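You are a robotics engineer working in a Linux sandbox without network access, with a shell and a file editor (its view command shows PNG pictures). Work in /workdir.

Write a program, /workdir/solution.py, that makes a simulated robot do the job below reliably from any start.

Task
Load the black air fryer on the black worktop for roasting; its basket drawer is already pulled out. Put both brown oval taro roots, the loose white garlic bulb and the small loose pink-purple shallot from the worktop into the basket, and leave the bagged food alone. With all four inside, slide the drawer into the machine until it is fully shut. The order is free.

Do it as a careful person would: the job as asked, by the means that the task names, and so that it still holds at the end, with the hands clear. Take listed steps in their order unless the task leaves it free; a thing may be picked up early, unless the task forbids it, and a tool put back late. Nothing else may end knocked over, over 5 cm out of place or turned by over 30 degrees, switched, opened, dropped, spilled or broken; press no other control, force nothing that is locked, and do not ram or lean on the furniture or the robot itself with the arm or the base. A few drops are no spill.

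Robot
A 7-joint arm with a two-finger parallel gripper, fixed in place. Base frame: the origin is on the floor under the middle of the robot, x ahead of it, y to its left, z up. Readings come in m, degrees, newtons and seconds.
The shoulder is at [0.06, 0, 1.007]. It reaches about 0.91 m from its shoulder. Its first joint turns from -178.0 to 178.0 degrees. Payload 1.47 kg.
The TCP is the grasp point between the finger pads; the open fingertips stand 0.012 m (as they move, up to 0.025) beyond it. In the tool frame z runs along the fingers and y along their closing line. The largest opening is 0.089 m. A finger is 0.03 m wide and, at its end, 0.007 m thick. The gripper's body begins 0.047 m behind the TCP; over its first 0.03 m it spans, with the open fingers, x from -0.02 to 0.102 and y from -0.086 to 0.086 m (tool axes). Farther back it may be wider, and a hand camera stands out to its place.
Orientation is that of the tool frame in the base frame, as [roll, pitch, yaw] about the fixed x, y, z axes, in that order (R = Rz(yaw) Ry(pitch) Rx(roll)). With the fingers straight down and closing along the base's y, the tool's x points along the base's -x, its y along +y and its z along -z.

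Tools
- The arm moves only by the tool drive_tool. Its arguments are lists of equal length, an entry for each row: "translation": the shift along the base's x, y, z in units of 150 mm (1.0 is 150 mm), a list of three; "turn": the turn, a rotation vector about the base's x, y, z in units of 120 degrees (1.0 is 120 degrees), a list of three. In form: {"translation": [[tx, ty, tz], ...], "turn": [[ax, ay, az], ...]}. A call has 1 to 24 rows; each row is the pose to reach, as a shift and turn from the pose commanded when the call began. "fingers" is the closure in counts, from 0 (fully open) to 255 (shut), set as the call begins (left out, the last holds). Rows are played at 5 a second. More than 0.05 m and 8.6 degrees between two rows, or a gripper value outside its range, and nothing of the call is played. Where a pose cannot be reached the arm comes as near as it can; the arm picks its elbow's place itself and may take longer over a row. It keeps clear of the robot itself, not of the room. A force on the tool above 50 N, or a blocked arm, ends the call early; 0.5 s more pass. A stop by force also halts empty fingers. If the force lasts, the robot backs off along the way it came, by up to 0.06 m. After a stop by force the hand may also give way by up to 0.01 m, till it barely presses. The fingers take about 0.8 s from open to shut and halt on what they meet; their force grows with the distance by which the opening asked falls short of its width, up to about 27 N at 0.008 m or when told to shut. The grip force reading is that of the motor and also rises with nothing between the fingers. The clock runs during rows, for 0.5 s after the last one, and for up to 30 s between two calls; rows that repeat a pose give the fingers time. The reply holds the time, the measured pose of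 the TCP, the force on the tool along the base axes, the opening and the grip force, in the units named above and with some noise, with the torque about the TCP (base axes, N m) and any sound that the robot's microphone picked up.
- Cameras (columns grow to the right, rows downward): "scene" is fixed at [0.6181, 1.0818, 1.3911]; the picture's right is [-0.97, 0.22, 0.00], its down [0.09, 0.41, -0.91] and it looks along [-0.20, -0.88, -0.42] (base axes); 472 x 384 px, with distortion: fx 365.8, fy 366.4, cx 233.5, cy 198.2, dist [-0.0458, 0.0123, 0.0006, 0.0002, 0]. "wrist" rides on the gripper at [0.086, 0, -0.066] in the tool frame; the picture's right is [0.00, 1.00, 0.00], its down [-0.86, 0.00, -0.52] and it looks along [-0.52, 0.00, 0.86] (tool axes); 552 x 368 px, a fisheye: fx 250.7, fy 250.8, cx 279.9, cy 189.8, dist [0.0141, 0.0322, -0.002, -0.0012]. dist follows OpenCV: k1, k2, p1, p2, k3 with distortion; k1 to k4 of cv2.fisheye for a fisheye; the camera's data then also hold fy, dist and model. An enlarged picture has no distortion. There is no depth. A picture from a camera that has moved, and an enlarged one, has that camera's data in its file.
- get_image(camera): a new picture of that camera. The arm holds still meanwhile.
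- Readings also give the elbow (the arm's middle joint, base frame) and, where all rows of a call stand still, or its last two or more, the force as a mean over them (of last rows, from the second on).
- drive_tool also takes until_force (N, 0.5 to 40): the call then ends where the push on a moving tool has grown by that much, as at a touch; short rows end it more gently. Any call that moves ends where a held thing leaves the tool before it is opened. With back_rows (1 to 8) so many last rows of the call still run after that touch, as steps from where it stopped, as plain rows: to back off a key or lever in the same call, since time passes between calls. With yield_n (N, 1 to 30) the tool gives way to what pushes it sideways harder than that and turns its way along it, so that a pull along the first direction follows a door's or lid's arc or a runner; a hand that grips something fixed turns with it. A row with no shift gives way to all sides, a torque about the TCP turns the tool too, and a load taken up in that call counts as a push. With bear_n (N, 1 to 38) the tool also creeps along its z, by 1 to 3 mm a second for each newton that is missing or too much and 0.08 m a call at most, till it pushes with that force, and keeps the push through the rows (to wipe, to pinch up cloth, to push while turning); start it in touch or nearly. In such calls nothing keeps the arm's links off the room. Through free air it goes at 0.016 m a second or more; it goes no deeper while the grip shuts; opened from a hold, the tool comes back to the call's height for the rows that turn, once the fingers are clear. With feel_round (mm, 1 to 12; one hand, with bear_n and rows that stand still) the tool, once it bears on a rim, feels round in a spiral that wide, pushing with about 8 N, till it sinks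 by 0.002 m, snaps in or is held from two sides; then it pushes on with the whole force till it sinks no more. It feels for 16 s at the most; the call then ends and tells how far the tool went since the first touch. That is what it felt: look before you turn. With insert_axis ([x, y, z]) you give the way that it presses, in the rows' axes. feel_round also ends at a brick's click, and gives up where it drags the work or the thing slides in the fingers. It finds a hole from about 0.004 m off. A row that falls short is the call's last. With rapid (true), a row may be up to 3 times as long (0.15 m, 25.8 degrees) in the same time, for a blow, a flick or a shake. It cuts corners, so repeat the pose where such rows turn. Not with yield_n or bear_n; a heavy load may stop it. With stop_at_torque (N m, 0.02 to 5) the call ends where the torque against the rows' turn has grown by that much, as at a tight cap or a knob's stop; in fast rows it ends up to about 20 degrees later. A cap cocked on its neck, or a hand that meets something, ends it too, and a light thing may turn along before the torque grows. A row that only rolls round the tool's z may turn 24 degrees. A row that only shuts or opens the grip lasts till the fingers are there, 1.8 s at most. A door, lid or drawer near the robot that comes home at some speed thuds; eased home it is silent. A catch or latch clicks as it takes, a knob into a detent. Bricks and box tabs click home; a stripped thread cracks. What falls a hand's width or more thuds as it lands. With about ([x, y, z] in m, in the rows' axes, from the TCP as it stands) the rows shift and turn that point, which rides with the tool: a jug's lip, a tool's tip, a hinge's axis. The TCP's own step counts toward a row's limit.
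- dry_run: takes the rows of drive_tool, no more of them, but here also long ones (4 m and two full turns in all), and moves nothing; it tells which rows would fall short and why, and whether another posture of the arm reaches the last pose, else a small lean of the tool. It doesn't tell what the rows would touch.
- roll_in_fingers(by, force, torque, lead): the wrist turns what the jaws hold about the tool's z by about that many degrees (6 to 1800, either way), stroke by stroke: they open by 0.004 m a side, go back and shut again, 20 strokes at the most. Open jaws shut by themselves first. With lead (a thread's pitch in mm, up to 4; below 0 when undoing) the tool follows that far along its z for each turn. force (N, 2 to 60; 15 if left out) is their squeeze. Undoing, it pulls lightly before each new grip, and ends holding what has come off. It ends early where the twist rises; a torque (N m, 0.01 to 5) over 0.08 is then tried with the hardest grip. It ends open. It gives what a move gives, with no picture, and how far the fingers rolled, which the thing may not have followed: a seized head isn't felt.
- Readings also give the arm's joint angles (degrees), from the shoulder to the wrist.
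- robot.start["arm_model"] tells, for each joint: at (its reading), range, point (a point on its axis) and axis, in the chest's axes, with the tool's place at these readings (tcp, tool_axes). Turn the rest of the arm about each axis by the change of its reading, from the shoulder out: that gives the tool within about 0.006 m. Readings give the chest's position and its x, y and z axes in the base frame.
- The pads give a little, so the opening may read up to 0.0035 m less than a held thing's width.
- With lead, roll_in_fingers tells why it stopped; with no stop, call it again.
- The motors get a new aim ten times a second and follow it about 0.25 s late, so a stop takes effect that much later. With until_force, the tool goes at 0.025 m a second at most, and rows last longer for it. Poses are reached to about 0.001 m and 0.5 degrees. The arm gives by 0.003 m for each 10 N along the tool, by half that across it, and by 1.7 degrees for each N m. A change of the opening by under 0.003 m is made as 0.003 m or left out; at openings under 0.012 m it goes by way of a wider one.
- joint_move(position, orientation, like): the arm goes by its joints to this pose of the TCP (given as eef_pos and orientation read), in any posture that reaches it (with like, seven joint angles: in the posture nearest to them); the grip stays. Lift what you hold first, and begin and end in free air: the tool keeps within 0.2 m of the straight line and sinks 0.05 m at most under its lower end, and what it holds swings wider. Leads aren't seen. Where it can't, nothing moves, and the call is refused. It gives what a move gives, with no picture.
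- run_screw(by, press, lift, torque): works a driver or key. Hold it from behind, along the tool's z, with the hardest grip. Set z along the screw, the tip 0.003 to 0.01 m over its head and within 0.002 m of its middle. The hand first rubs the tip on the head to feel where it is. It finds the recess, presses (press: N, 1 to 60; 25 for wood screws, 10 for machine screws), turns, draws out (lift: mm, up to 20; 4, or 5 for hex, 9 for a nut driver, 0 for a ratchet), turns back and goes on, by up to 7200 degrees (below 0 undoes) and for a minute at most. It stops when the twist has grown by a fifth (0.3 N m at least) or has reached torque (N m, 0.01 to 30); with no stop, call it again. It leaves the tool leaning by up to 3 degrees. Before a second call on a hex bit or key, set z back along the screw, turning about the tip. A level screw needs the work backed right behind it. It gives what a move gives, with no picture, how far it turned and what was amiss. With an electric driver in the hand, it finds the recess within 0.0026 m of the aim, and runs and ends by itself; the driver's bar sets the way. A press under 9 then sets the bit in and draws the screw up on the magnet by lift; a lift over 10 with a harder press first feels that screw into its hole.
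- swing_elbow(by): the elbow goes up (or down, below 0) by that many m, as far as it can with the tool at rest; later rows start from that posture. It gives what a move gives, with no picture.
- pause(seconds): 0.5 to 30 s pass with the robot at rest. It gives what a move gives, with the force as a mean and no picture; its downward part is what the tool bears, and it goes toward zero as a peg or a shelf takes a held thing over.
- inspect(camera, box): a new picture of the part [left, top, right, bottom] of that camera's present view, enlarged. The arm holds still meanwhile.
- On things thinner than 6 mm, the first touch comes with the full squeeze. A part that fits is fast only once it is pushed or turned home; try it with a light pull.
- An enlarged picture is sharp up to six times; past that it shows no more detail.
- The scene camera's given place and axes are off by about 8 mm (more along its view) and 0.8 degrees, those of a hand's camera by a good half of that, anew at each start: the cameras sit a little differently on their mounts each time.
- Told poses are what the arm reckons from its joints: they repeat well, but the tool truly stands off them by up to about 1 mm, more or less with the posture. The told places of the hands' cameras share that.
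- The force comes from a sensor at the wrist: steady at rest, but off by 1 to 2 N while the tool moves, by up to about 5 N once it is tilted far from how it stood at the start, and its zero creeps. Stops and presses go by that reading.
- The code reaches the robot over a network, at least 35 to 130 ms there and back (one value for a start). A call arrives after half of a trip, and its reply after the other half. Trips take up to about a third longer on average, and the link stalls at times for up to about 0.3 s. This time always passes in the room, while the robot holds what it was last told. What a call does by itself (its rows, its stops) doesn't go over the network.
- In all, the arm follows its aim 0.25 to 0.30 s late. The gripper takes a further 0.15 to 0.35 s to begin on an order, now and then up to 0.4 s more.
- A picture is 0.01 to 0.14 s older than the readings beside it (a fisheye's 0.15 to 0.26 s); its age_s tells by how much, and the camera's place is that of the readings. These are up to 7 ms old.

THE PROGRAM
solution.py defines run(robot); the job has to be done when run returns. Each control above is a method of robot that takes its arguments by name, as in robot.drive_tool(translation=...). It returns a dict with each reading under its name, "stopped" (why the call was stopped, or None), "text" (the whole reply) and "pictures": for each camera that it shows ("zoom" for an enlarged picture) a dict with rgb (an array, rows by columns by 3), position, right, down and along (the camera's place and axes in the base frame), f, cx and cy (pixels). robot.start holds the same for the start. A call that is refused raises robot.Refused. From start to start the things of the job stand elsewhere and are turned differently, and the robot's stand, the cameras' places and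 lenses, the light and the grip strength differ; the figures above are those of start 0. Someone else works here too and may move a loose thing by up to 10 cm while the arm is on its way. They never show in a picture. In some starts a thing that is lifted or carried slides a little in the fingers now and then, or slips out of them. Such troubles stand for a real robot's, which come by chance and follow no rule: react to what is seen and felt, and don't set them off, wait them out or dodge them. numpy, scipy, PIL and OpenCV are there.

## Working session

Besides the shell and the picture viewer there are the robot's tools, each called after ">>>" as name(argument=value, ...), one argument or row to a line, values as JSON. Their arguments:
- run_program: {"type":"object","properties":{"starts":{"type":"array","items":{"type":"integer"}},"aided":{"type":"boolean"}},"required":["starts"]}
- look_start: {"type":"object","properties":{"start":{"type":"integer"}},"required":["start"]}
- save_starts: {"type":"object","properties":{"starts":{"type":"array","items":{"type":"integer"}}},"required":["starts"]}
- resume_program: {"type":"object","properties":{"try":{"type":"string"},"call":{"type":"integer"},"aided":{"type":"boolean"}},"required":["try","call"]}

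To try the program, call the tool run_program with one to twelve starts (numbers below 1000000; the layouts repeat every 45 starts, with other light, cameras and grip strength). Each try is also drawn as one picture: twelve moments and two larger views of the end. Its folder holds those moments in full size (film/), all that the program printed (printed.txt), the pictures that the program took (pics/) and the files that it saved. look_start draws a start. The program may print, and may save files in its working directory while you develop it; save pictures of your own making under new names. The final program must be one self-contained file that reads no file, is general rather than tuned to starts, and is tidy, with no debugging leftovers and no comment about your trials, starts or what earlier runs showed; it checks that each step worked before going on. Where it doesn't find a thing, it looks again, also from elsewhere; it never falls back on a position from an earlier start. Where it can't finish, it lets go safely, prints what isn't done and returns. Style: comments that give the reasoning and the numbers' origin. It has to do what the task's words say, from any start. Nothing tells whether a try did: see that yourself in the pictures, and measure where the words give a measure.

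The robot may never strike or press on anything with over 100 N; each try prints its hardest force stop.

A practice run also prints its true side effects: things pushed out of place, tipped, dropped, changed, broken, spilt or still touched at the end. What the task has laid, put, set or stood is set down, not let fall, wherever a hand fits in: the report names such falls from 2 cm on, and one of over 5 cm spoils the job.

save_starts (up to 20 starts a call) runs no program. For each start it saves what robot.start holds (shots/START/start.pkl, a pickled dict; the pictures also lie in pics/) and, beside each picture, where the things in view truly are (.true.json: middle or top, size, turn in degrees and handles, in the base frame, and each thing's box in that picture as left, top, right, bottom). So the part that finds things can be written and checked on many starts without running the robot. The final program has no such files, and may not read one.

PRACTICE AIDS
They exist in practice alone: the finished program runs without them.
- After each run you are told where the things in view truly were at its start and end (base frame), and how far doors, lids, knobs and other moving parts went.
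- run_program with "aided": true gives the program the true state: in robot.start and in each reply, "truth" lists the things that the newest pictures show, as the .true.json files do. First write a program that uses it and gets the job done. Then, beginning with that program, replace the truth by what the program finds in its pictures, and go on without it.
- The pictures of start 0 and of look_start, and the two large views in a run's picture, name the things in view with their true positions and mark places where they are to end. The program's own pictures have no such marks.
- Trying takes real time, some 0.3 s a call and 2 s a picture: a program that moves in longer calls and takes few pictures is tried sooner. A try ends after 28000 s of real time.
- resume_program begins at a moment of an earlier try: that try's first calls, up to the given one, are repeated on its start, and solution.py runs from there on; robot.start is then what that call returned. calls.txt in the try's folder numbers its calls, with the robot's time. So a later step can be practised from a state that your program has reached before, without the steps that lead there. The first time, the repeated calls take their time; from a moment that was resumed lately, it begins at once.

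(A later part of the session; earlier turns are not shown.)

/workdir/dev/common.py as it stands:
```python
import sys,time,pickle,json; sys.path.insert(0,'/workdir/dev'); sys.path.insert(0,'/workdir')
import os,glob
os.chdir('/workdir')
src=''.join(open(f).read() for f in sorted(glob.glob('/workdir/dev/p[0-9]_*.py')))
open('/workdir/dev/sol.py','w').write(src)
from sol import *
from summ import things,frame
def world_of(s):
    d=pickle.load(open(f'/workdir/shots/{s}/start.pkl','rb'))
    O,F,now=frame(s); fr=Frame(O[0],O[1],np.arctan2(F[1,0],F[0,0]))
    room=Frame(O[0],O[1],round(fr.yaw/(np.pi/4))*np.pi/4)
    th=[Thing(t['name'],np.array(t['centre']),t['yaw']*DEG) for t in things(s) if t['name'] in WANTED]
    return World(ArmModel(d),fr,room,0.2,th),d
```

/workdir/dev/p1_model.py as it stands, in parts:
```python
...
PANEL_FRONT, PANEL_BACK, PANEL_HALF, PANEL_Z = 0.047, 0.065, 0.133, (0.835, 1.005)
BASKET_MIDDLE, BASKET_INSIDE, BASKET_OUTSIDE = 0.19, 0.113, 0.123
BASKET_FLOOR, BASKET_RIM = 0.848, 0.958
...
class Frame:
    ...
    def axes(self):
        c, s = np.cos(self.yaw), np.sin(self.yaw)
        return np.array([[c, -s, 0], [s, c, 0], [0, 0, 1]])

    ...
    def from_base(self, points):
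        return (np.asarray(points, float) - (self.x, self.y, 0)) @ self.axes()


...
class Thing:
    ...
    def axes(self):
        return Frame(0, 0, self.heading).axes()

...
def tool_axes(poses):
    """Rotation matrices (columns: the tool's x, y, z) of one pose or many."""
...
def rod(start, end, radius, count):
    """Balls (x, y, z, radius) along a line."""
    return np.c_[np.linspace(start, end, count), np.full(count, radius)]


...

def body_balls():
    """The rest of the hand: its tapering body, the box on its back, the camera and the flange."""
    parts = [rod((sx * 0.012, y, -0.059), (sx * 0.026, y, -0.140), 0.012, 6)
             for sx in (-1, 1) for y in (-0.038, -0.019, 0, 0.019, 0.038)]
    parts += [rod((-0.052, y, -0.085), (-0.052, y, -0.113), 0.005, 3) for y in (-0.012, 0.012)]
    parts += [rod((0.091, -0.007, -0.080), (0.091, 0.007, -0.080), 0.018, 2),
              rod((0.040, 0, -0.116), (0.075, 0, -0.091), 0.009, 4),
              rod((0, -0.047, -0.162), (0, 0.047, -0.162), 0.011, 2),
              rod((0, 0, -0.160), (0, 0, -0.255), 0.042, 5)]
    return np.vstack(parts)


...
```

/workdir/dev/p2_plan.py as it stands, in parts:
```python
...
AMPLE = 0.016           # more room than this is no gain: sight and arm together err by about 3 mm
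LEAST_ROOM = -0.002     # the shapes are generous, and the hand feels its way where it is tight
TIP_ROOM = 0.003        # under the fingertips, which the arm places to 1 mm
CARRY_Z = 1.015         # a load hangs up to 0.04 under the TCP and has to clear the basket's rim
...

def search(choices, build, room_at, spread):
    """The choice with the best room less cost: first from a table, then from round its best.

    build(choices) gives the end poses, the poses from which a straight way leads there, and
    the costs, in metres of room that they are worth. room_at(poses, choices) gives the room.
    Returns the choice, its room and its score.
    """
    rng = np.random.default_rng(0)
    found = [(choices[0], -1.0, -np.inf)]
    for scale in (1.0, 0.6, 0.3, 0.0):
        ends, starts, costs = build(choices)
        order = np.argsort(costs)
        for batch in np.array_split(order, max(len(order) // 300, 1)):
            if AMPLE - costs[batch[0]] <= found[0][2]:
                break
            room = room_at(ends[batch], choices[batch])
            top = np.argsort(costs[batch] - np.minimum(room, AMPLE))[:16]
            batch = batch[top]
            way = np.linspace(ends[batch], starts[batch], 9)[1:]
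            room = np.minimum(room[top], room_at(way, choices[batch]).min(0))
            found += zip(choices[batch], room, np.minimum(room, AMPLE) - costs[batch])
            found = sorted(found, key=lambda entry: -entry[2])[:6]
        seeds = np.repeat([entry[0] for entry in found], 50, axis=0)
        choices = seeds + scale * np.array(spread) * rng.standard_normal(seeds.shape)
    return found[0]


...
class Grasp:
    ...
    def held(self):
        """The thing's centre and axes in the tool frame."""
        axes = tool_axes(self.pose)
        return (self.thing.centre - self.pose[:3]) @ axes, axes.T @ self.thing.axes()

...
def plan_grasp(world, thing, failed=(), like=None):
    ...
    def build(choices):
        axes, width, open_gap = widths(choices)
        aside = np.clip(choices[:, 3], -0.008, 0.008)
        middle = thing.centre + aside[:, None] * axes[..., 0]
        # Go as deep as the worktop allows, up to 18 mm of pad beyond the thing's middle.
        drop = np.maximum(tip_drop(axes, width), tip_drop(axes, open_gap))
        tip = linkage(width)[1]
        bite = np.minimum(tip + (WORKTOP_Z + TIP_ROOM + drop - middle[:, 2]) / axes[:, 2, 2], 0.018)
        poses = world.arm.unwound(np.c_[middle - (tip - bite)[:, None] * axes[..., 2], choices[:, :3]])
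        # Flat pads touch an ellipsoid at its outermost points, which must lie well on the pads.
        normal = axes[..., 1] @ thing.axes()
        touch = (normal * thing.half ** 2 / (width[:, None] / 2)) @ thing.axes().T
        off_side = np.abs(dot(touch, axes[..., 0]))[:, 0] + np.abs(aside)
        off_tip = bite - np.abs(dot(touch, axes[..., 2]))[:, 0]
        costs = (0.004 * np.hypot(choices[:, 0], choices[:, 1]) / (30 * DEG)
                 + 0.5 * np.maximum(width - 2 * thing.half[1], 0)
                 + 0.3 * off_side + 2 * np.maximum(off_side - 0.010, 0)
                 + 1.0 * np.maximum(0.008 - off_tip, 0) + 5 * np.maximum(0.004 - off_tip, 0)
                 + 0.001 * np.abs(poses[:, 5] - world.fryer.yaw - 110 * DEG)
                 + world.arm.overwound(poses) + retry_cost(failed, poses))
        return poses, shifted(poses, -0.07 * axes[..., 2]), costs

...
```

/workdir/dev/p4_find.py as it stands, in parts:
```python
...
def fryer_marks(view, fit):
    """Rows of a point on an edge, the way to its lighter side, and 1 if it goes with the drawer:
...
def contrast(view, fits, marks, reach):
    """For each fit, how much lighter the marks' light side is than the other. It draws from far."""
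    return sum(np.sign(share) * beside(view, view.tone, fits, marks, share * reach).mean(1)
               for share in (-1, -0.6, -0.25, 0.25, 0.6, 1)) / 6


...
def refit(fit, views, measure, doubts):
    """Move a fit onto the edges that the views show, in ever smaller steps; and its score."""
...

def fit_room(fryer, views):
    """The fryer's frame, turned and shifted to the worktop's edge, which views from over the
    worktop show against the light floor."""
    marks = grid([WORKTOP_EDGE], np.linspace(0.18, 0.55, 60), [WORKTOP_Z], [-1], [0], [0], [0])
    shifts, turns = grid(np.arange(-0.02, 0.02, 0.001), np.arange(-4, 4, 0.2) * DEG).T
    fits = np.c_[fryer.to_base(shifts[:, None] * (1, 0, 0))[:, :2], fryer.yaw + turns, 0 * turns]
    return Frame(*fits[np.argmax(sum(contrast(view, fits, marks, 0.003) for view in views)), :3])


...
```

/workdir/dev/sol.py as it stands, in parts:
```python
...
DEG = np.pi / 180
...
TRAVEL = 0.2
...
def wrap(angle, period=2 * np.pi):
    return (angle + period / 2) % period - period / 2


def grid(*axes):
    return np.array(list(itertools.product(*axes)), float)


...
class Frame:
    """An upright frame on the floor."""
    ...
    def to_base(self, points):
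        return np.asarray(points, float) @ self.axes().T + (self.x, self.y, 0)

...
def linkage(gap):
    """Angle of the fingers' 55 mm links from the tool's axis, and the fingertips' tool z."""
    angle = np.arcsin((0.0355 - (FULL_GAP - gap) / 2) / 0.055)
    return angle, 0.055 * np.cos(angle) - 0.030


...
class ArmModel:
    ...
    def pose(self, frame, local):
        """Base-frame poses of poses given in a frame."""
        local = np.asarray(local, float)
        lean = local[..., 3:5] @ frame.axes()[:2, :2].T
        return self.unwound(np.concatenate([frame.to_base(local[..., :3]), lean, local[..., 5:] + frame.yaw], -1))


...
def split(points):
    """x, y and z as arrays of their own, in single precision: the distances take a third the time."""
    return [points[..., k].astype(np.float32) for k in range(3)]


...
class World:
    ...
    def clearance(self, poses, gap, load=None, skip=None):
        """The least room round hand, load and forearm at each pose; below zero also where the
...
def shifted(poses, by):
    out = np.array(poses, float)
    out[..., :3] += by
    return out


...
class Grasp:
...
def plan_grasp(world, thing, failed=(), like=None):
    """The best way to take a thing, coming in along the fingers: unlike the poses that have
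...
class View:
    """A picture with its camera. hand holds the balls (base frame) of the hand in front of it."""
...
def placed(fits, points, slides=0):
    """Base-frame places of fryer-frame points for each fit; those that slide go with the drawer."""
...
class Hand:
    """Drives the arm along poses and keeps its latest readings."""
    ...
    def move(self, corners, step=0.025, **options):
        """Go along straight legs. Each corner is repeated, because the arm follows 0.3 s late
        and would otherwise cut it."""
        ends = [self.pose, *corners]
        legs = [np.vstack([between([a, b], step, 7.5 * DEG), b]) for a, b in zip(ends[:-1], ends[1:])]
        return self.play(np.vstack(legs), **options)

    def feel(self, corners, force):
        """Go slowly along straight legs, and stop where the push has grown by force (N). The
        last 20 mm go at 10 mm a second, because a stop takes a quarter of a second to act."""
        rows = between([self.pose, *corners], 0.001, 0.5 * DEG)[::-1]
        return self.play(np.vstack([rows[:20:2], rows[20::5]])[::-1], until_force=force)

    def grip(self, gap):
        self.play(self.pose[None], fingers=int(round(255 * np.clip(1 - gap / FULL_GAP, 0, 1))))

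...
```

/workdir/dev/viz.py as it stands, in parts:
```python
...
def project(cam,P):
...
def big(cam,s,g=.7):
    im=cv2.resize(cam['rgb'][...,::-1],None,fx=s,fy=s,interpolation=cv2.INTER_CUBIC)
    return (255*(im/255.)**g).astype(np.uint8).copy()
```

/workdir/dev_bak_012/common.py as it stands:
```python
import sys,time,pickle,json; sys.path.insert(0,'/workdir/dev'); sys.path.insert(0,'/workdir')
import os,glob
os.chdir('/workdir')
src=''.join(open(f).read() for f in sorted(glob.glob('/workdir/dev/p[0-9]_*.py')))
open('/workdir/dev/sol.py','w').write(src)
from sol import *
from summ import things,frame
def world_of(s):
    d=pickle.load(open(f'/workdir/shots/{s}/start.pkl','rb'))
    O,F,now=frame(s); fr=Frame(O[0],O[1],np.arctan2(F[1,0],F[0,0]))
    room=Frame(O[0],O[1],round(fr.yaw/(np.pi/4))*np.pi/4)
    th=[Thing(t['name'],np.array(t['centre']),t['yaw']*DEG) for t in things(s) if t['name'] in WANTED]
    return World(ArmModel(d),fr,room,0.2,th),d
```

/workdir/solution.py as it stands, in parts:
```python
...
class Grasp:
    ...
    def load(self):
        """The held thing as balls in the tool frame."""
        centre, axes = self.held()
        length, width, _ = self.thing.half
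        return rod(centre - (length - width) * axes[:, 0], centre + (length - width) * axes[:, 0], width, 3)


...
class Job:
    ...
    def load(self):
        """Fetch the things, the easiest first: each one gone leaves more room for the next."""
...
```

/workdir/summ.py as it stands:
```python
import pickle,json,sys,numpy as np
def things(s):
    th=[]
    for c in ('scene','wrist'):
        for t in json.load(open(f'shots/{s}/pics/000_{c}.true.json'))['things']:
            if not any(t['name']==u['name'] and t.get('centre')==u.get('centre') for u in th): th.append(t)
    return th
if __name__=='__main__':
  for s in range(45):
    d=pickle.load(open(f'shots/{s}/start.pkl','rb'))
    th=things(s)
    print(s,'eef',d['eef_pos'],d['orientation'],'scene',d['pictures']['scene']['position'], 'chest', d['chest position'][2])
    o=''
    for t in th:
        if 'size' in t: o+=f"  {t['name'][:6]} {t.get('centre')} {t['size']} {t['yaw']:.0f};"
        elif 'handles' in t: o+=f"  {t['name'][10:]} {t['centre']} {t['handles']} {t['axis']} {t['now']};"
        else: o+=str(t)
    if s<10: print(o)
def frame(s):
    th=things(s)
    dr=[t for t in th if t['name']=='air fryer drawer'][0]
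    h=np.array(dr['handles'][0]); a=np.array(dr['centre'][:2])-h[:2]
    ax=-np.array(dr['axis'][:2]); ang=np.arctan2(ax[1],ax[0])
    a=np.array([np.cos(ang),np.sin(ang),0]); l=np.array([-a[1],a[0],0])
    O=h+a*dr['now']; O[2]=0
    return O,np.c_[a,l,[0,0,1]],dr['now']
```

```bash
cd /workdir; export OMP_NUM_THREADS=1; cat dev/tplan.py; cat dev/gmap.py; python - <<'E'
import sys; sys.path.insert(0,'dev')
from common import *
np.set_printoptions(suppress=True,precision=1)
W,d=world_of(3); print(W.fryer)
# model profile against the rim
for spin,data in ((90,[(141.2,929.3),(145.4,910.2),(147.9,900),(149.5,890.5),(150.1,884.7),(180.2,880.7),(179.7,874),(180,860),(180.2,850)]),(-90,[(140.2,930.6),(153.4,910),(154.1,900.6),(155.2,890),(156.2,885.6),(156.6,880),(156.5,874.6),(157.3,869.6),(158.3,860)])):
    print(spin,np.array([replace(W,things=[]).clearance(W.arm.pose(W.fryer,[(-.04,l/1e3,z/1e3,0,0,spin*DEG)]),.03)[0]*1e3 for l,z in data]))
print(np.array([replace(W,things=[]).clearance(W.arm.pose(W.fryer,[(-.04,l/1e3,z/1e3,0,25*DEG,90*DEG)]),.03)[0]*1e3 for l,z in ((149.2,869.7),(149.4,859.9),(146.3,853.7))]))
E
```

```text
from common import *
for s in (map(int,sys.argv[1:]) if len(sys.argv)>1 else range(45)):
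    w,d=world_of(s); t0=time.time(); o=''; cur=w.arm.pose(w.fryer,[-.1,.35,1.05,0,0,2.5])
    for k in range(4):
        g=max((plan_grasp(w,t) for t in w.things if not w.in_basket(t.centre)),key=lambda g:g.score)
        r0,m0=plan_route(w,cur,g.hover,g.open_gap)
        p=plan_placing(w,g)
        r1,m1=plan_route(w,g.hover,p.over,g.width,g.load(),g.thing)
        c,ha=g.held(); ax=tool_axes(p.pose); la=ax@ha[:,0]; p.thing=Thing(g.thing.kind,np.r_[(p.pose[:3]+ax@c)[:2],BASKET_FLOOR+g.thing.half[2]],np.arctan2(la[1],la[0])); w.things.remove(g.thing); w.things.append(p.thing); cur=p.over
        q=w.fryer.from_base(p.thing.centre)
        o+=f"{g.thing.kind[0]} g{g.room*1000:.0f} ln{np.hypot(*g.pose[3:5])/DEG:.0f} sp{(g.pose[5]-w.fryer.yaw)/DEG:.0f} r{m0*1000:.0f},{m1*1000:.0f} p{p.room*1000:.0f}({q[0]*1000:.0f},{q[1]*1000:.0f}) sp{(p.pose[5]-w.fryer.yaw)/DEG:.0f}| "
    print(s,o,round(time.time()-t0,1),flush=True)
from common import *
from multiprocessing import Pool
A=np.arange(-.045,.2,.03); Lf=np.r_[.145,.16,np.arange(.18,.66,.04)]
def one(arg):
    s,kind=arg; w,d=world_of(s); rows=[]
    for a in A[::-1]:
        o=''
        for l in Lf:
            t=Thing(kind,w.room.to_base((a,l,WORKTOP_Z+HALF_SIZE[kind][2])),w.room.yaw+.5); w.things=[]
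            if w.distance(t.centre[None])[0]<HALF_SIZE[kind][1]+.003: o+='  .'; continue
            w.things=[t]; g=plan_grasp(w,t); o+=f'{max(min(g.room*1000,16),-9):3.0f}'
        rows.append(o)
    return rows
J=[(s,k) for s in map(int,sys.argv[1:]) for k in WANTED]
with Pool(2) as p: R=p.map(one,J)
for i in range(0,len(J),3):
    print(J[i][0],'taro | garlic | shallot')
    for r in range(len(A)): print(f'{A[::-1][r]*1000:4.0f}',' |'.join(R[i+k][r] for k in range(3)))
Frame(x=np.float64(0.548), y=np.float64(0.09), yaw=np.float64(-0.0))
90 [ 2.1  3.3  0.9  2.   0.4  4.3 -0.2  0.   0.2]
-90 [1.1 9.4 7.2 6.8 6.6 6.8 5.8 5.  2.6]
[ 2.3  2.5 -0.6]
```

```bash
cd /workdir; export OMP_NUM_THREADS=1; python - <<'E'
import re
p='dev/p1_model.py'; s=open(p).read()
s=s.replace("0.19, 0.113, 0.123","0.19, 0.113, 0.125")
old=s[s.index('def body_balls():'):s.index('    parts += [rod((0.091')]
new='''def body_balls():
    """The rest of the hand: its tapering body, the box on its back, the camera and the flange.
    Body and box are measured by touch."""
    parts = [rod((front, y, -0.059), (back, y, -0.140), 0.012, 6)
             for front, back in ((-0.012, -0.026), (0.018, 0.026)) for y in (-0.038, -0.019, 0, 0.019, 0.038)]
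    parts += [rod((x, y, -0.081), (x, y, -0.112), 0.006, 3) for x in (-0.050, -0.037) for y in (-0.011, 0.011)]
'''
s=s.replace(old,new); open(p,'w').write(s)
E
python - <<'E'
import sys; sys.path.insert(0,'dev')
from common import *
np.set_printoptions(suppress=True,precision=1,linewidth=200)
W,d=world_of(3)
for spin,data in ((90,[(141.2,929.3),(145.4,910.2),(147.9,900),(149.5,890.5),(150.1,884.7),(180.2,880.7),(179.7,874),(180,860),(180.2,850)]),(-90,[(140.2,930.6),(153.4,910),(154.1,900.6),(155.2,890),(156.2,885.6),(156.6,880),(156.5,874.6),(157.3,869.6),(158.3,860)])):
    print(spin,np.array([replace(W,things=[]).clearance(W.arm.pose(W.fryer,[(-.04,l/1e3,z/1e3,0,0,spin*DEG)]),.03)[0]*1e3 for l,z in data]))
E=replace(W,things=[])
for q,g in (([-8,148,881,-9,8,90],.052),([-8,148,880,-6,7,-90],.052),([-6,148,882,-9,8,90],.048),([1,148,854,-2,11,-79],.052)):
    print('touch',E.clearance(W.arm.pose(W.fryer,[np.r_[np.array(q[:3])/1e3,np.array(q[3:])*DEG]]),g)*1e3)
def loc(w,p): return np.r_[w.fryer.from_base(p[:3])*1e3,p[3:5]@w.fryer.axes()[:2,:2]/DEG,(p[5]-w.fryer.yaw)/DEG]
for s in (3,26):
    W,d=world_of(s); t=[t for t in W.things if t.kind=='shallot'][0]; W.things=[t]; print(s,W.fryer.from_base(t.centre)*1e3)
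    failed=[]
    for k in range(4):
        g=plan_grasp(W,t,failed); print(loc(W,g.pose),round(g.room*1e3,1),round(g.score*1e3,1),g.open_gap); failed.append(g.pose)
    for ln in (10,15,20,25,30,35):
        for lx in (0,-8,-16):
            like=Grasp(t,W.arm.pose(W.fryer,(0,0.15,0.85,lx*DEG,ln*DEG,90*DEG)),None,0,0,0,0)
            ax=tool_axes(like.pose); pose=np.r_[t.centre+0.007*ax[:,0]-0.015*ax[:,2],like.pose[3:]]
            print(ln,lx,round(W.clearance(pose[None],.048,skip=t)[0]*1e3,1),end=' | ')
        print()
E
```

```text
90 [ 0.1  2.  -1.1  0.4 -1.5  0.4 -1.3 -1.  -0.8]
-90 [-0.9  3.1 -0.8  0.2 -0.1 -0.  -0.1 -0.5  0.1]
touch [-0.4]
touch [0.1]
touch [0.6]
touch [-2.3]
3 [ -1. 142. 833.]
[ -3.3 145.  852.6  -6.7  10.9 -90. ] 0.2 -10.6 0.052000000000000005
[ -1.8 142.8 849.8  -2.7   4.3  88.9] -6.9 -10.2 0.052000000000000005
[ -0.4 142.9 849.1  -0.9   3.2 180.2] -9.9 -13.1 0.048
[ -0.6 140.9 849.5   1.4  -3.9  32.4] -13.6 -15.6 0.048
10 0 -12.0 | 10 -8 -11.9 | 10 -16 -12.0 | 
15 0 -5.7 | 15 -8 -6.0 | 15 -16 -6.4 | 
20 0 0.1 | 20 -8 3.1 | 20 -16 2.5 | 
25 0 5.2 | 25 -8 5.7 | 25 -16 4.9 | 
30 0 6.4 | 30 -8 5.5 | 30 -16 4.5 | 
35 0 6.4 | 35 -8 5.2 | 35 -16 4.1 | 
26 [-36.  149.9 833. ]
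[-35.9 156.  851.9   0.1  21.6  90.8] 8.1 -1.3 0.052000000000000005
[-36.6 151.4 849.3  -2.2   3.2 -90. ] -2.4 -8.5 0.052000000000000005
[-32.  156.9 851.4   8.3  14.9  60.6] -0.5 -9.8 0.048
[-40.4 158.5 851.2  -7.7  14.9 117.8] 0.8 -10.2 0.052000000000000005
10 0 -6.8 | 10 -8 -7.0 | 10 -16 -7.3 | 
15 0 2.2 | 15 -8 1.9 | 15 -16 1.5 | 
20 0 11.3 | 20 -8 11.0 | 20 -16 10.4 | 
25 0 14.5 | 25 -8 13.6 | 25 -16 12.8 | 
30 0 14.3 | 30 -8 13.4 | 30 -16 12.4 | 
35 0 14.3 | 35 -8 13.1 | 35 -16 12.0 | 
```

```bash
cd /workdir; export OMP_NUM_THREADS=1; python - <<'E'
p='dev/p2_plan.py'; s=open(p).read()
s=s.replace('''LEAST_ROOM = -0.002     # the shapes are generous, and the hand feels its way where it is tight
TIP_ROOM = 0.003        # under''','''LEAST_ROOM = -0.005     # still worth a try by feel: the overlap may be an error of sight
TIP_ROOM = 0.002        # under''')
s=s.replace('''def search(choices''','''def worth(room):
    """What room is worth. Within the errors of sight and arm, each millimetre counts threefold."""
    return np.minimum(room, AMPLE) + 2 * np.minimum(room - 0.003, 0)


def search(choices''')
s=s.replace("top = np.argsort(costs[batch] - np.minimum(room, AMPLE))[:16]","top = np.argsort(costs[batch] - worth(room))[:16]")
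s=s.replace("found += zip(choices[batch], room, np.minimum(room, AMPLE) - costs[batch])","found += zip(choices[batch], room, worth(room) - costs[batch])")
s=s.replace("5 * np.maximum(0.004 - off_tip, 0)","5 * np.maximum(0.002 - off_tip, 0)")
open(p,'w').write(s)
E
cat > dev/twall.py <<'E'
from common import *
np.set_printoptions(suppress=True,precision=1,linewidth=200)
def loc(w,p): return np.r_[w.fryer.from_base(p[:3])*1e3,p[3:5]@w.fryer.axes()[:2,:2]/DEG,(p[5]-w.fryer.yaw)/DEG]
for s,dl,da in ((3,0,0),(3,-.003,0),(3,.003,0),(3,0,.01),(3,0,.02),(26,0,0)):
    W,d=world_of(s); t=[t for t in W.things if t.kind=='shallot'][0]; W.things=[t]; t.centre=t.centre+W.fryer.axes()@(da,dl,0); print(s,W.fryer.from_base(t.centre)*1e3)
    failed=[]
    for k in range(5):
        g=plan_grasp(W,t,failed); c,_=g.held(); print('  ',loc(W,g.pose),'room',round(g.room*1e3,1),'score',round(g.score*1e3,1),'aside',round(c[0]*1e3,1),'bite',round((linkage(g.width)[1]-c[2])*1e3,1)); failed.append(g.pose)
E
python dev/twall.py
```

```text
3 [ -1. 142. 833.]
   [ -2.2 156.8 850.8  -1.8  21.3  94.5] room 7.5 score -6.0 aside -7.3 bite 2.6
   [ -3.3 145.2 852.   -6.9  12.  -91.4] room 0.1 score -16.1 aside -0.8 bite 5.3
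   [ -1.5 155.8 850.   -1.5  53.1 -89.8] room 4.3 score -16.1 aside -5.3 bite 3.4
   [ -1.  153.9 851.1  -0.2  43.6  91.2] room 2.8 score -16.0 aside 3.9 bite 3.3
   [ -4.6 156.5 850.7  -4.9  19.4 103.4] room 3.4 score -20.7 aside -8.0 bite 2.8
3 [ -1. 139. 833.]
   [ -1.6 154.2 850.7  -0.8  20.7  92.4] room 4.5 score -8.9 aside -8.0 bite 2.7
   [ -3.5 145.8 851.8  -7.2  11.5 -88.3] room -0.1 score -17.7 aside 2.9 bite 4.7
   [ -2.6 154.2 850.7  -2.3  20.6  96. ] room 4.1 score -20.8 aside -8.0 bite 2.6
   [ -1.4 152.4 850.4  -0.8  52.5 -91.3] room 1.1 score -22.8 aside -5.6 bite 3.4
   [ -1.  152.  850.7  -0.1  45.5  89.9] room 1.2 score -24.7 aside 3.6 bite 2.9
3 [ -1. 145. 833.]
   [ -1.8 160.3 850.7  -1.1  20.9  93.2] room 10.9 score -2.8 aside -8.0 bite 2.6
   [ -1.  157.4 850.7   0.1  46.9 -90.7] room 6.2 score -12.4 aside -4.5 bite 3.5
   [ -0.8 156.6 851.    0.6  43.3  89.6] room 5.8 score -12.2 aside 3.9 bite 3.6
   [ -6.3 158.6 850.9  -7.5  17.4 109.4] room 3.3 score -15.1 aside -8.0 bite 2.9
   [ -3.1 147.  851.5  -6.7  11.  -85.5] room -0.4 score -17.1 aside -1.6 bite 6.0
3 [  9. 142. 833.]
   [  7.8 155.1 850.8  -2.1  21.8  95.4] room 5.2 score -7.1 aside -5.6 bite 3.2
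   [  9.1 153.8 850.9   0.4  44.  -90.2] room 3.0 score -15.1 aside -4.0 bite 3.6
   [  9.  153.5 851.    0.1  41.9  90. ] room 3.0 score -15.4 aside 3.5 bite 3.5
   [  6.7 149.9 850.4  -5.    9.9 -81.4] room -1.5 score -21.4 aside 4.9 bite 5.9
   [  5.2 156.5 850.9  -5.5  19.1 103.3] room 3.5 score -21.2 aside -8.0 bite 2.6
3 [ 19. 142. 833.]
   [ 16.7 157.  850.8  -2.9  20.4  99.2] room 5.7 score -7.7 aside -8.0 bite 2.6
   [ 16.6 157.1 850.8  -3.5  20.5  98.7] room 5.9 score -19.8 aside -8.0 bite 2.5
   [ 19.  154.1 851.    0.   44.3 -90.6] room 3.2 score -15.1 aside -3.9 bite 3.3
   [ 18.4 153.8 851.2  -1.7  46.   89.9] room 2.7 score -17.2 aside 4.9 bite 3.5
   [ 16.8 150.2 849.8  -3.9   9.6 -78.5] room -2.2 score -22.8 aside 5.3 bite 6.6
26 [-36.  149.9 833. ]
   [-35.8 163.3 851.1   0.5  22.   90.4] room 16.0 score 3.2 aside -5.7 bite 2.9
   [-30.8 163.2 850.6   6.4  17.1  68.3] room 7.7 score -7.1 aside -8.0 bite 3.5
   [-41.4 162.8 850.3  -6.9  16.4 113. ] room 6.4 score -7.6 aside -8.0 bite 3.8
   [-36.9 160.1 851.8  -2.7  43.1 -89.9] room 9.0 score -8.9 aside -5.4 bite 3.9
   [-36.4 161.5 851.5  -1.3  42.   90. ] room 10.8 score -9.7 aside 3.8 bite 3.2
```

```bash
cd /workdir; python dev/common.py; cat dev/sol.py > solution.py; cat >> solution.py <<'E'

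def run(robot):
    np.set_printoptions(suppress=True, precision=1)
    h = Hand(robot); F = Frame(0.548, 0.09, 0)
    P = lambda a, l, z, lx, ly, spin: h.arm.pose(F, (a / 1e3, l / 1e3, z / 1e3, lx * DEG, ly * DEG, spin * DEG))
    loc = lambda: F.from_base(h.pose[:3]) * 1000
    h.move([P(-20, 190, 930, 0, 20, 90)], 0.01); h.grip(0.052)
    for q, up in (((-2.2, 156.8, 850.8, -1.8, 21.3, 94.5), 0), ((-2.2, 156.8, 850.8, -1.8, 21.3, 94.5), 3), ((-1, 153.9, 851.1, 0, 43.6, 91.2), 0), ((-2.2, 159.8, 850.8, -1.8, 21.3, 94.5), 2), ((-2.2, 156.8, 850.8, -1.8, 21.3, 94.5), 5)):
        p = shifted(P(*q), (0, 0, up / 1e3)); hov = shifted(p, -0.07 * tool_axes(p)[:, 2])
        h.move([hov], 0.015); ok = h.feel([p], 4); at = loc(); h.grip(0); g0 = h.gap; f = h.reading['force']
        h.move([hov], 0.012); g1 = h.gap
        h.move([shifted(hov, (0, 0.1, 0.1)), hov]); g2 = h.gap
        print(q, up, ok, at, f, g0, g1, g2, [(t['name'], np.round(t['centre'], 4).tolist()) for t in robot.get_image(camera='wrist').get('truth', []) if t['name'] == 'shallot'])
        h.feel([p, shifted(p, (0, 0, -0.01))], 3); h.grip(0.052); h.move([hov], 0.015)
        print('   lies', [(t['name'], np.round(t['centre'], 4).tolist(), t['yaw']) for t in robot.get_image(camera='wrist').get('truth', []) if t['name'] == 'shallot'])
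E
```

```text
(no output)
```

>>> resume_program(
  try="017_start1038",
  call=98,
  aided=true,
)

```text
start 1038: the program ran to its end; ended at 302 s after 58 calls; force stops 0; side effects: none; picture: runs/020_start1038/film.png
truly, at the start (base frame, m): taro root middle [0.52, 0.33, 0.841], turned -90.0 degrees; air fryer basket top [0.54, 0.09, 0.848], turned -90.0 degrees; taro root middle [0.539, 0.427, 0.841], turned 155.0 degrees; garlic bulb middle [0.591, 0.334, 0.837], turned 136.0 degrees; shallot middle [0.547, 0.232, 0.833], turned -144.0 degrees; air fryer drawer middle [0.458, 0.09, 0.911], slid to 0.2 (shut 0.0, open 0.2); air fryer heat dial middle [0.587, 0.142, 1.103], turned to 0.0 degrees (shut 0.0, open 230.0); air fryer timer dial middle [0.587, 0.038, 1.103], turned to 0.0 degrees (shut 0.0, open 240.0); air fryer middle [0.749, 0.09, 1.01], turned -90.0 degrees; rice cooker lid middle [0.595, -0.212, 1.004], turned -90.0 degrees
truly, at the end (base frame, m): shallot middle [0.545, 0.234, 0.833], turned -141.0 degrees; air fryer drawer middle [0.459, 0.09, 0.911], slid to 0.1988 (shut 0.0, open 0.2); bag of dried chillies middle [0.74, 0.329, 0.915], turned -90.0 degrees; air fryer heat dial middle [0.587, 0.142, 1.103], turned to 0.0 degrees (shut 0.0, open 230.0); oyster sauce bottle middle [0.771, 0.442, 0.91], turned -83.0 degrees; air fryer timer dial middle [0.587, 0.038, 1.103], turned to 0.0 degrees (shut 0.0, open 240.0); air fryer middle [0.749, 0.09, 1.01], turned -90.0 degrees; candied fruit tin middle [0.73, 0.57, 0.895], turned -80.0 degrees; bag of rice crackers middle [0.731, 0.57, 1.02], turned -80.0 degrees; bag of dried herbs middle [0.895, 0.39, 0.95], turned -90.0 degrees; air fryer cord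 middle [0.968, 0.144, 0.981]
truly, parts that move: air fryer drawer slides from 0 (shut) to 200 (open) mm: 200 at the start, 198.8 to 200 on the way, 198.8 at the end; air fryer heat dial turns from 0 (shut) to 230 (open) degrees: 0 at the start, 0 to 0 on the way, 0 at the end; air fryer timer dial turns from 0 (shut) to 240 (open) degrees: 0 at the start, 0 to 0 on the way, 0 at the end
(-2.2, 156.8, 850.8, -1.8, 21.3, 94.5) 0 True [ -2.6 156.4 850.4] [0.3, 0.4, 0.4] 0.03 0.03 0.03 [('shallot', [0.544, 0.258, 0.898])]
   lies [('shallot', [0.545, 0.233, 0.833], -144.0)]
(-2.2, 156.8, 850.8, -1.8, 21.3, 94.5) 3 True [ -2.4 156.4 853.7] [0.2, 0.4, 0.6] 0.0289 0.0289 0.0289 [('shallot', [0.544, 0.259, 0.897])]
   lies [('shallot', [0.546, 0.234, 0.833], -144.0)]
(-1, 153.9, 851.1, 0, 43.6, 91.2) 0 True [ -0.4 154.2 850.8] [0.6, 0.6, 1.3] 0.0293 0.0293 0.0293 [('shallot', [0.545, 0.321, 0.923])]
   lies [('shallot', [0.546, 0.233, 0.833], -143.0)]
(-2.2, 159.8, 850.8, -1.8, 21.3, 94.5) 2 True [ -2.8 159.5 853. ] [0.2, 0.1, 0.3] 0.0293 0.0293 0.0293 [('shallot', [0.544, 0.258, 0.897])]
   lies [('shallot', [0.546, 0.234, 0.833], -143.0)]
(-2.2, 156.8, 850.8, -1.8, 21.3, 94.5) 5 True [ -2.4 156.9 855.9] [0.3, 0.4, 0.7] 0.0285 0.0285 0.0277 [('shallot', [0.543, 0.258, 0.897])]
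   lies [('shallot', [0.545, 0.234, 0.833], -141.0)]
```

```bash
cd /workdir; export OMP_NUM_THREADS=1; cp dev/solution_017.py solution.py; python - <<'E'
import sys; sys.path.insert(0,'dev')
from common import *
from viz import big
ims=[]
for s in (1036,1039):
    L=pickle.load(open(f'runs/017_start{s}/log.pkl','rb')); d=pickle.load(open(f'shots/{s}/start.pkl','rb'))
    print(s,len(L),[np.round(e['world']['fryer'],3).tolist() for e in L[1:]],frame(s%45)[0])
    ims.append(np.hstack([big(d['pictures']['scene'],1,.7)[:368],big(L[0]['picture'],1,.7),big(L[1]['picture'],1,.7)]))
cv2.imwrite('v/a.png',np.vstack(ims))
E
cat runs/017_start1036/printed.txt; sed -n 1,40p summ.py
```

```text
1036 6 [[0.332, 0.422, 0.793], [0.33, 0.421, 0.787], [0.328, 0.419, 0.779], [0.327, 0.419, 0.776], [0.327, 0.418, 0.775]] [0.25342136 0.45142136 0.        ]
1039 6 [[0.337, 0.36, 0.733], [0.359, 0.344, 0.749], [0.343, 0.362, 0.744], [0.36, 0.346, 0.749], [0.353, 0.361, 0.758]] [0.28842136 0.41542136 0.        ]
Not done: the air fryer wasn't found
import pickle,json,sys,numpy as np
def things(s):
    th=[]
    for c in ('scene','wrist'):
        for t in json.load(open(f'shots/{s}/pics/000_{c}.true.json'))['things']:
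            if not any(t['name']==u['name'] and t.get('centre')==u.get('centre') for u in th): th.append(t)
    return th
if __name__=='__main__':
  for s in range(45):
    d=pickle.load(open(f'shots/{s}/start.pkl','rb'))
    th=things(s)
    print(s,'eef',d['eef_pos'],d['orientation'],'scene',d['pictures']['scene']['position'], 'chest', d['chest position'][2])
    o=''
    for t in th:
        if 'size' in t: o+=f"  {t['name'][:6]} {t.get('centre')} {t['size']} {t['yaw']:.0f};"
        elif 'handles' in t: o+=f"  {t['name'][10:]} {t['centre']} {t['handles']} {t['axis']} {t['now']};"
        else: o+=str(t)
    if s<10: print(o)
def frame(s):
    th=things(s)
    dr=[t for t in th if t['name']=='air fryer drawer'][0]
    h=np.array(dr['handles'][0]); a=np.array(dr['centre'][:2])-h[:2]
    ax=-np.array(dr['axis'][:2]); ang=np.arctan2(ax[1],ax[0])
    a=np.array([np.cos(ang),np.sin(ang),0]); l=np.array([-a[1],a[0],0])
    O=h+a*dr['now']; O[2]=0
    return O,np.c_[a,l,[0,0,1]],dr['now']
```

View /workdir/v/a.png

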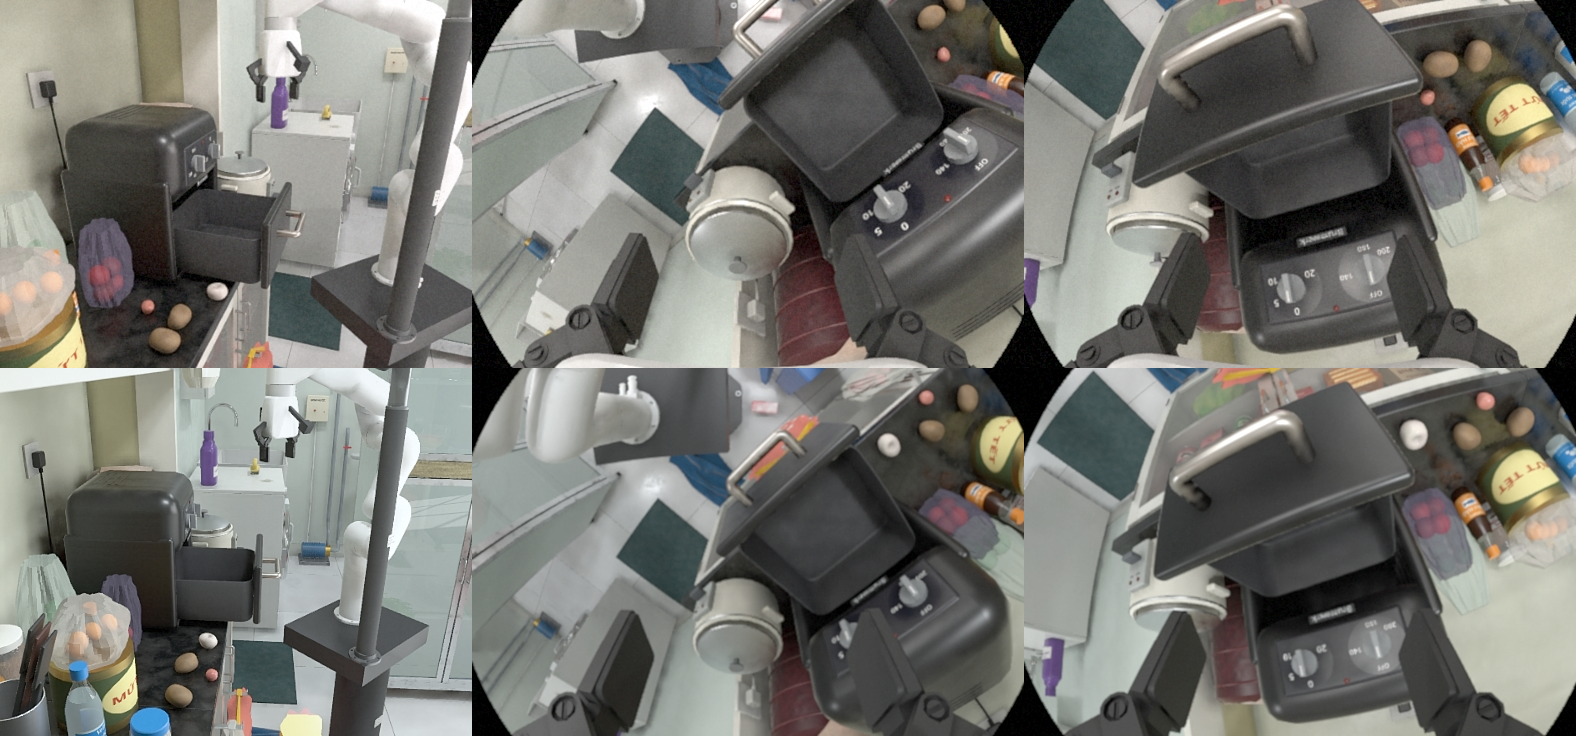

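```bash
cd /workdir; export OMP_NUM_THREADS=1; python - <<'E'
p='dev/p4_find.py'; s=open(p).read()
s=s.replace('''def fit_room(''','''def close_fit(rough, view):
    """The fit that a view from the front bears out best, and its match. A rough fit may be off
    by 0.09 and 11 degrees, which is more than edges draw from, so all of that range is tried."""
    a, turn, opening = grid(np.arange(-6, 7) * 0.015, np.arange(-4, 5) * 4 * DEG, (0.14, 0.17, TRAVEL)).T
    seeds = []
    for left in np.arange(-8, 9) * 0.015:       # the outline changes from side to side
        fits = np.c_[Frame(*rough[:3]).to_base(np.c_[a, left + 0 * a, 0 * a])[:, :2], rough[2] + turn, opening]
        scores = contrast(view, fits, fryer_marks(view, fits.mean(0)), 0.015)
        seeds.append((fits[np.argmax(scores)], scores.max()))
    seeds = sorted(seeds, key=lambda seed: -seed[1])[:4]
    return max((refit(fit, [view], contrast, (0.015, 0.008, 0.004)) for fit, _ in seeds), key=lambda found: found[1])


def fit_room(''')
open(p,'w').write(s)
E
cat > dev/tclosefit.py <<'E'
from common import *
from multiprocessing import Pool
np.set_printoptions(suppress=True,precision=2,linewidth=200)
def one(arg):
    d,k=arg; s=int(d.split('start')[1]); L=pickle.load(open(d+'/log.pkl','rb')); e=L[1]
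    if not e.get('world') : return None
    O,F,now=frame(s%45); true=np.r_[O[:2],np.arctan2(F[1,0],F[0,0]),now]
    rough=np.r_[e['world']['fryer'],TRAVEL]
    if k:
        r=np.random.default_rng(s+k); rough=true+np.r_[F[:2,:2]@r.uniform((-.075,-.1),(.075,.1)),r.uniform(-13,13)*DEG,0]; rough[3]=TRAVEL
    v=View(e['picture'],e['hand']); t=time.time(); fit,m=close_fit(rough,v); t=time.time()-t
    err=lambda f: np.r_[(f[:2]-O[:2])@F[:2,:2]*1e3,wrap(f[2]-true[2])/DEG,(f[3]-now)*1e3]
    return np.r_[s,k,err(rough)[:3],err(fit),m,t]
D=[d for d in sorted(glob.glob('runs/01[0-7]_start*')+glob.glob('runs/009_start*')+glob.glob('runs/02[1-9]_start*')) if os.path.exists(d+'/log.pkl')]
with Pool(2) as p: A=np.array([r for r in p.map(one,[(d,k) for d in D for k in range(int(sys.argv[1]))]) if r is not None])
print(len(A)); print(A.min(0),A.max(0),A.std(0),sep='\n'); print(A[np.argsort(A[:,9])[:6]]); print(A[np.argsort(-np.hypot(A[:,5],A[:,6]))[:6]]); print(A[np.isin(A[:,0],(1036,1039))])
E
timeout 560 python dev/tclosefit.py 3
```

```text
multiprocessing.pool.RemoteTraceback: 
"""
Traceback (most recent call last):
  File "/workdir/dev/tclosefit.py", line 6, in one
    if not e.get('world') : return None
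           ^^^^^
AttributeError: 'tuple' object has no attribute 'get'
"""

The above exception was the direct cause of the following exception:

Traceback (most recent call last):
  File "/workdir/dev/tclosefit.py", line 15, in <module>
    with Pool(2) as p: A=np.array([r for r in p.map(one,[(d,k) for d in D for k in range(int(sys.argv[1]))]) if r is not None])
                                              ~~~~~^^^^^^^^^^^^^^^^^^^^^^^^^^^^^^^^^^^^^^^^^^^^^^^^^^^^^^^^^
AttributeError: 'tuple' object has no attribute 'get'
```

```bash
cd /workdir; export OMP_NUM_THREADS=1; sed -i "s/if not e.get('world') : return None/if not isinstance(e,dict) or not e.get('world') : return None/" dev/tclosefit.py; timeout 560 python dev/tclosefit.py 3
```

```text
120
[  0.     0.   -74.28 -98.66 -12.05 -58.21 -11.87  -2.1  -47.62   0.17   1.42]
[1039.      2.     73.42   95.36   12.91   12.88    9.02   17.45   14.05    0.37    2.03]
[353.6    0.82  37.54  51.32   5.76  14.78   5.1    3.41  12.33   0.05   0.15]
[[1036.      1.    -26.65  -38.19    2.83  -57.72   -3.96   17.42  -31.3     0.17    1.69]
 [1036.      2.    -25.99  -80.3    -2.76  -57.81   -3.9    17.37  -31.52    0.17    1.59]
 [1036.      0.     35.01  -75.93    0.43  -58.21   -3.89   17.45  -31.78    0.17    1.66]
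 [1037.      1.    -25.99  -80.3    -2.76  -12.54   -8.73   10.08   -1.55    0.17    1.59]
 [1037.      2.     55.4    -3.88    1.4   -11.46   -8.84   10.14   -0.6     0.17    1.61]
 [1037.      0.     15.98  -63.58   -1.55  -10.71   -9.06   10.08   -0.02    0.17    1.63]]
[[1036.      0.     35.01  -75.93    0.43  -58.21   -3.89   17.45  -31.78    0.17    1.66]
 [1036.      2.    -25.99  -80.3    -2.76  -57.81   -3.9    17.37  -31.52    0.17    1.59]
 [1036.      1.    -26.65  -38.19    2.83  -57.72   -3.96   17.42  -31.3     0.17    1.69]
 [ 153.      0.     -0.48  -12.76   -2.32  -48.62    5.34   -0.39  -47.62    0.27    1.63]
 [ 153.      1.     12.58   31.89   -7.69  -48.57    5.27   -0.36  -47.56    0.27    1.69]
 [ 153.      2.    -28.28   66.12   -3.59  -48.46    5.3    -0.34  -47.43    0.27    1.69]]
[[1036.      0.     35.01  -75.93    0.43  -58.21   -3.89   17.45  -31.78    0.17    1.66]
 [1036.      1.    -26.65  -38.19    2.83  -57.72   -3.96   17.42  -31.3     0.17    1.69]
 [1036.      2.    -25.99  -80.3    -2.76  -57.81   -3.9    17.37  -31.52    0.17    1.59]
 [1039.      0.     -4.84  -72.97   -2.99  -16.67   -4.29    9.4    -6.2     0.18    1.58]
 [1039.      1.     49.53   56.36    5.5   -15.99   -4.58    9.46   -5.74    0.18    1.51]
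 [1039.      2.     60.22  -19.68    9.98  -16.76   -4.08    9.1    -6.39    0.18    1.58]]
```

```bash
cd /workdir; export OMP_NUM_THREADS=1; cat > dev/ovfront.py <<'E'
from common import *
from viz import big
rows=[]
for d in sys.argv[1:]:
    s=int(d.split('start')[1]); e=pickle.load(open(f'runs/{d}/log.pkl','rb'))[1]; v=View(e['picture'],e['hand'])
    O,F,now=frame(s%45); true=np.r_[O[:2],np.arctan2(F[1,0],F[0,0]),now]
    fit,m=close_fit(np.r_[e['world']['fryer'],TRAVEL],v); ft,mt=refit(true,[v],contrast,(.004,)); print(s,m,mt,(ft-true).round(3))
    im=big(e['picture'],1.4,.7); tn=cv2.resize(np.uint8((v.tone+1)*127),im.shape[1::-1]); tn=np.dstack([tn]*3)
    for f,c in ((fit,(0,0,255)),(true,(0,255,0))):
        mk=fryer_marks(v,f)
        for u in v.project(placed(f[None],mk[:,:3],mk[:,6]))[0]:
            for i in (im,tn): cv2.circle(i,np.int32((u+.5)*1.4),1,c,-1)
    rows.append(np.hstack([im,tn]))
cv2.imwrite('v/a.png',np.vstack(rows))
E
python dev/ovfront.py 017_start1036 017_start1039
```

```text
1036 0.16654716711491346 0.18021096351246038 [-0.007 -0.006 -0.008 -0.002]
1039 0.18054216355085373 0.17001618444919586 [-0.001  0.001 -0.029  0.008]
```

View /workdir/v/a.png

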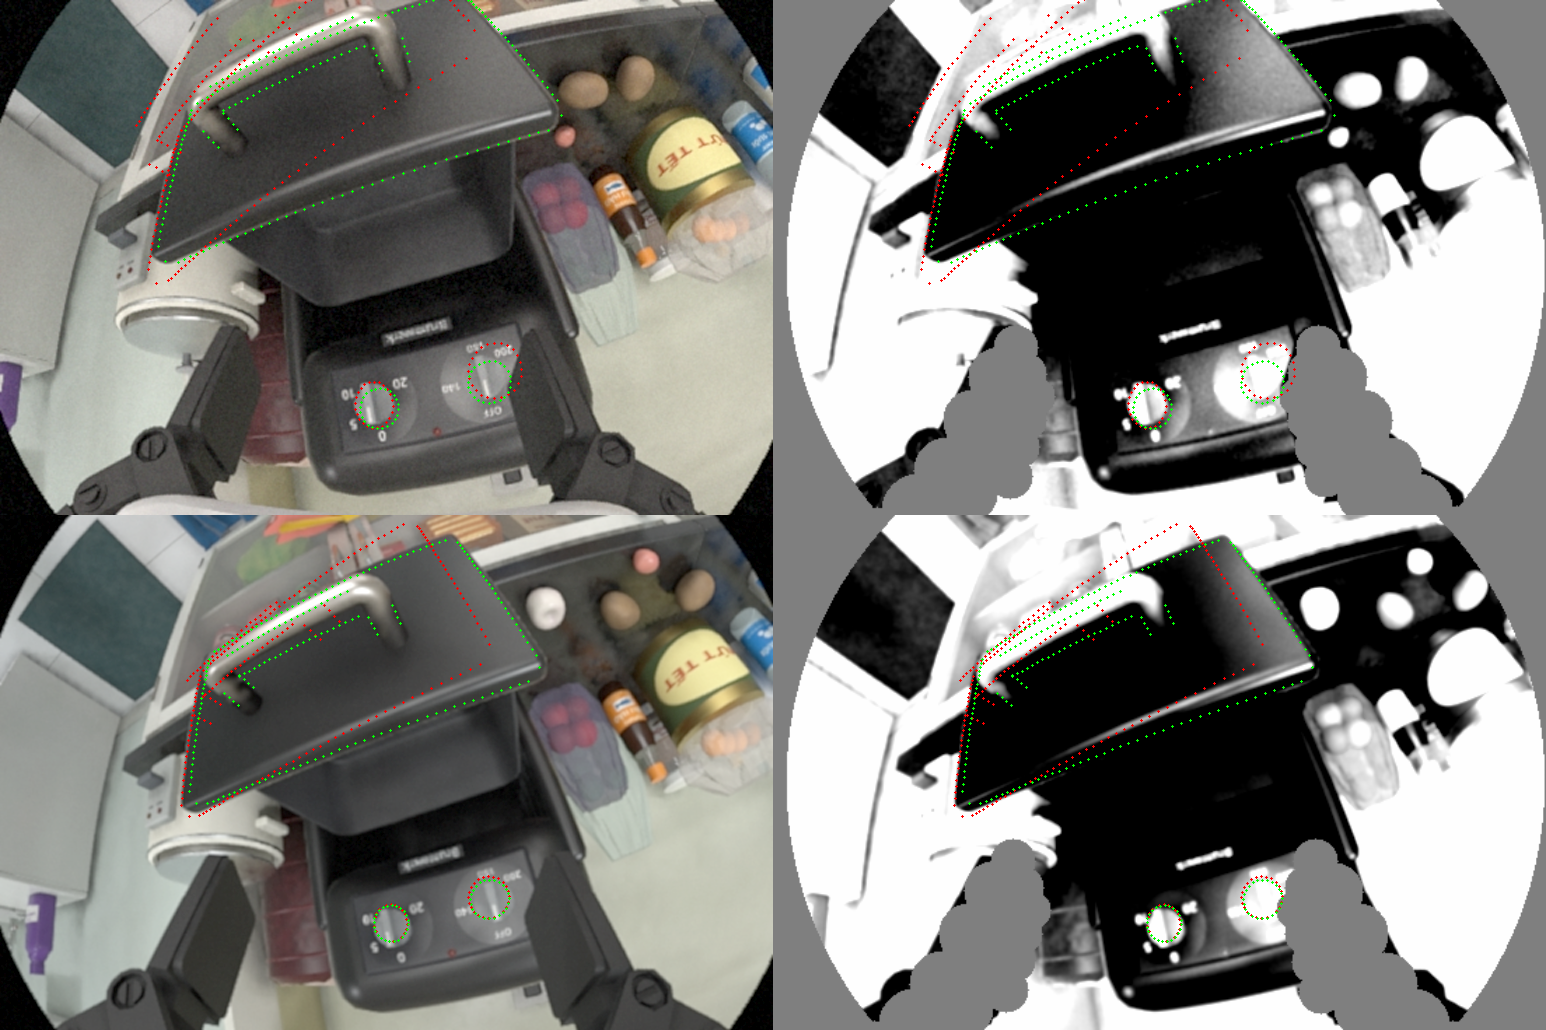

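```bash
cd /workdir; ls runs/017_start150/pics | head -5; ls runs/017_start150/pics | wc -l; cat runs/017_start150/pics/$(ls runs/017_start150/pics | grep json | head -1) | head -c 900; echo; ls -d runs/009* runs/01[0-7]* | sed 's/.*start//' | sort -n | uniq | tr '\n' ' '; ls shots | wc -l
```

```text
000_scene.json
000_scene.png
000_wrist.json
000_wrist.png
003_wrist.json
42
{"position": [-0.1333, 1.063, 1.2369], "right": [-0.7851, -0.6194, 0.0], "down": [-0.1189, 0.1507, -0.9814], "along": [0.6079, -0.7704, -0.192], "f": 498.5, "cx": 233.5, "cy": 198.2, "fy": 499.3, "dist": [-0.0458, 0.0123, 0.0006, 0.0002, 0], "model": "radial", "age_s": 0.023}
0 3 9 22 23 25 29 36 43 48 54 60 63 70 71 76 79 91 92 94 95 101 106 113 114 119 121 127 131 138 141 142 145 147 148 149 150 153 161 169 1016 1026 1030 1036 1037 1038 1039 84
```

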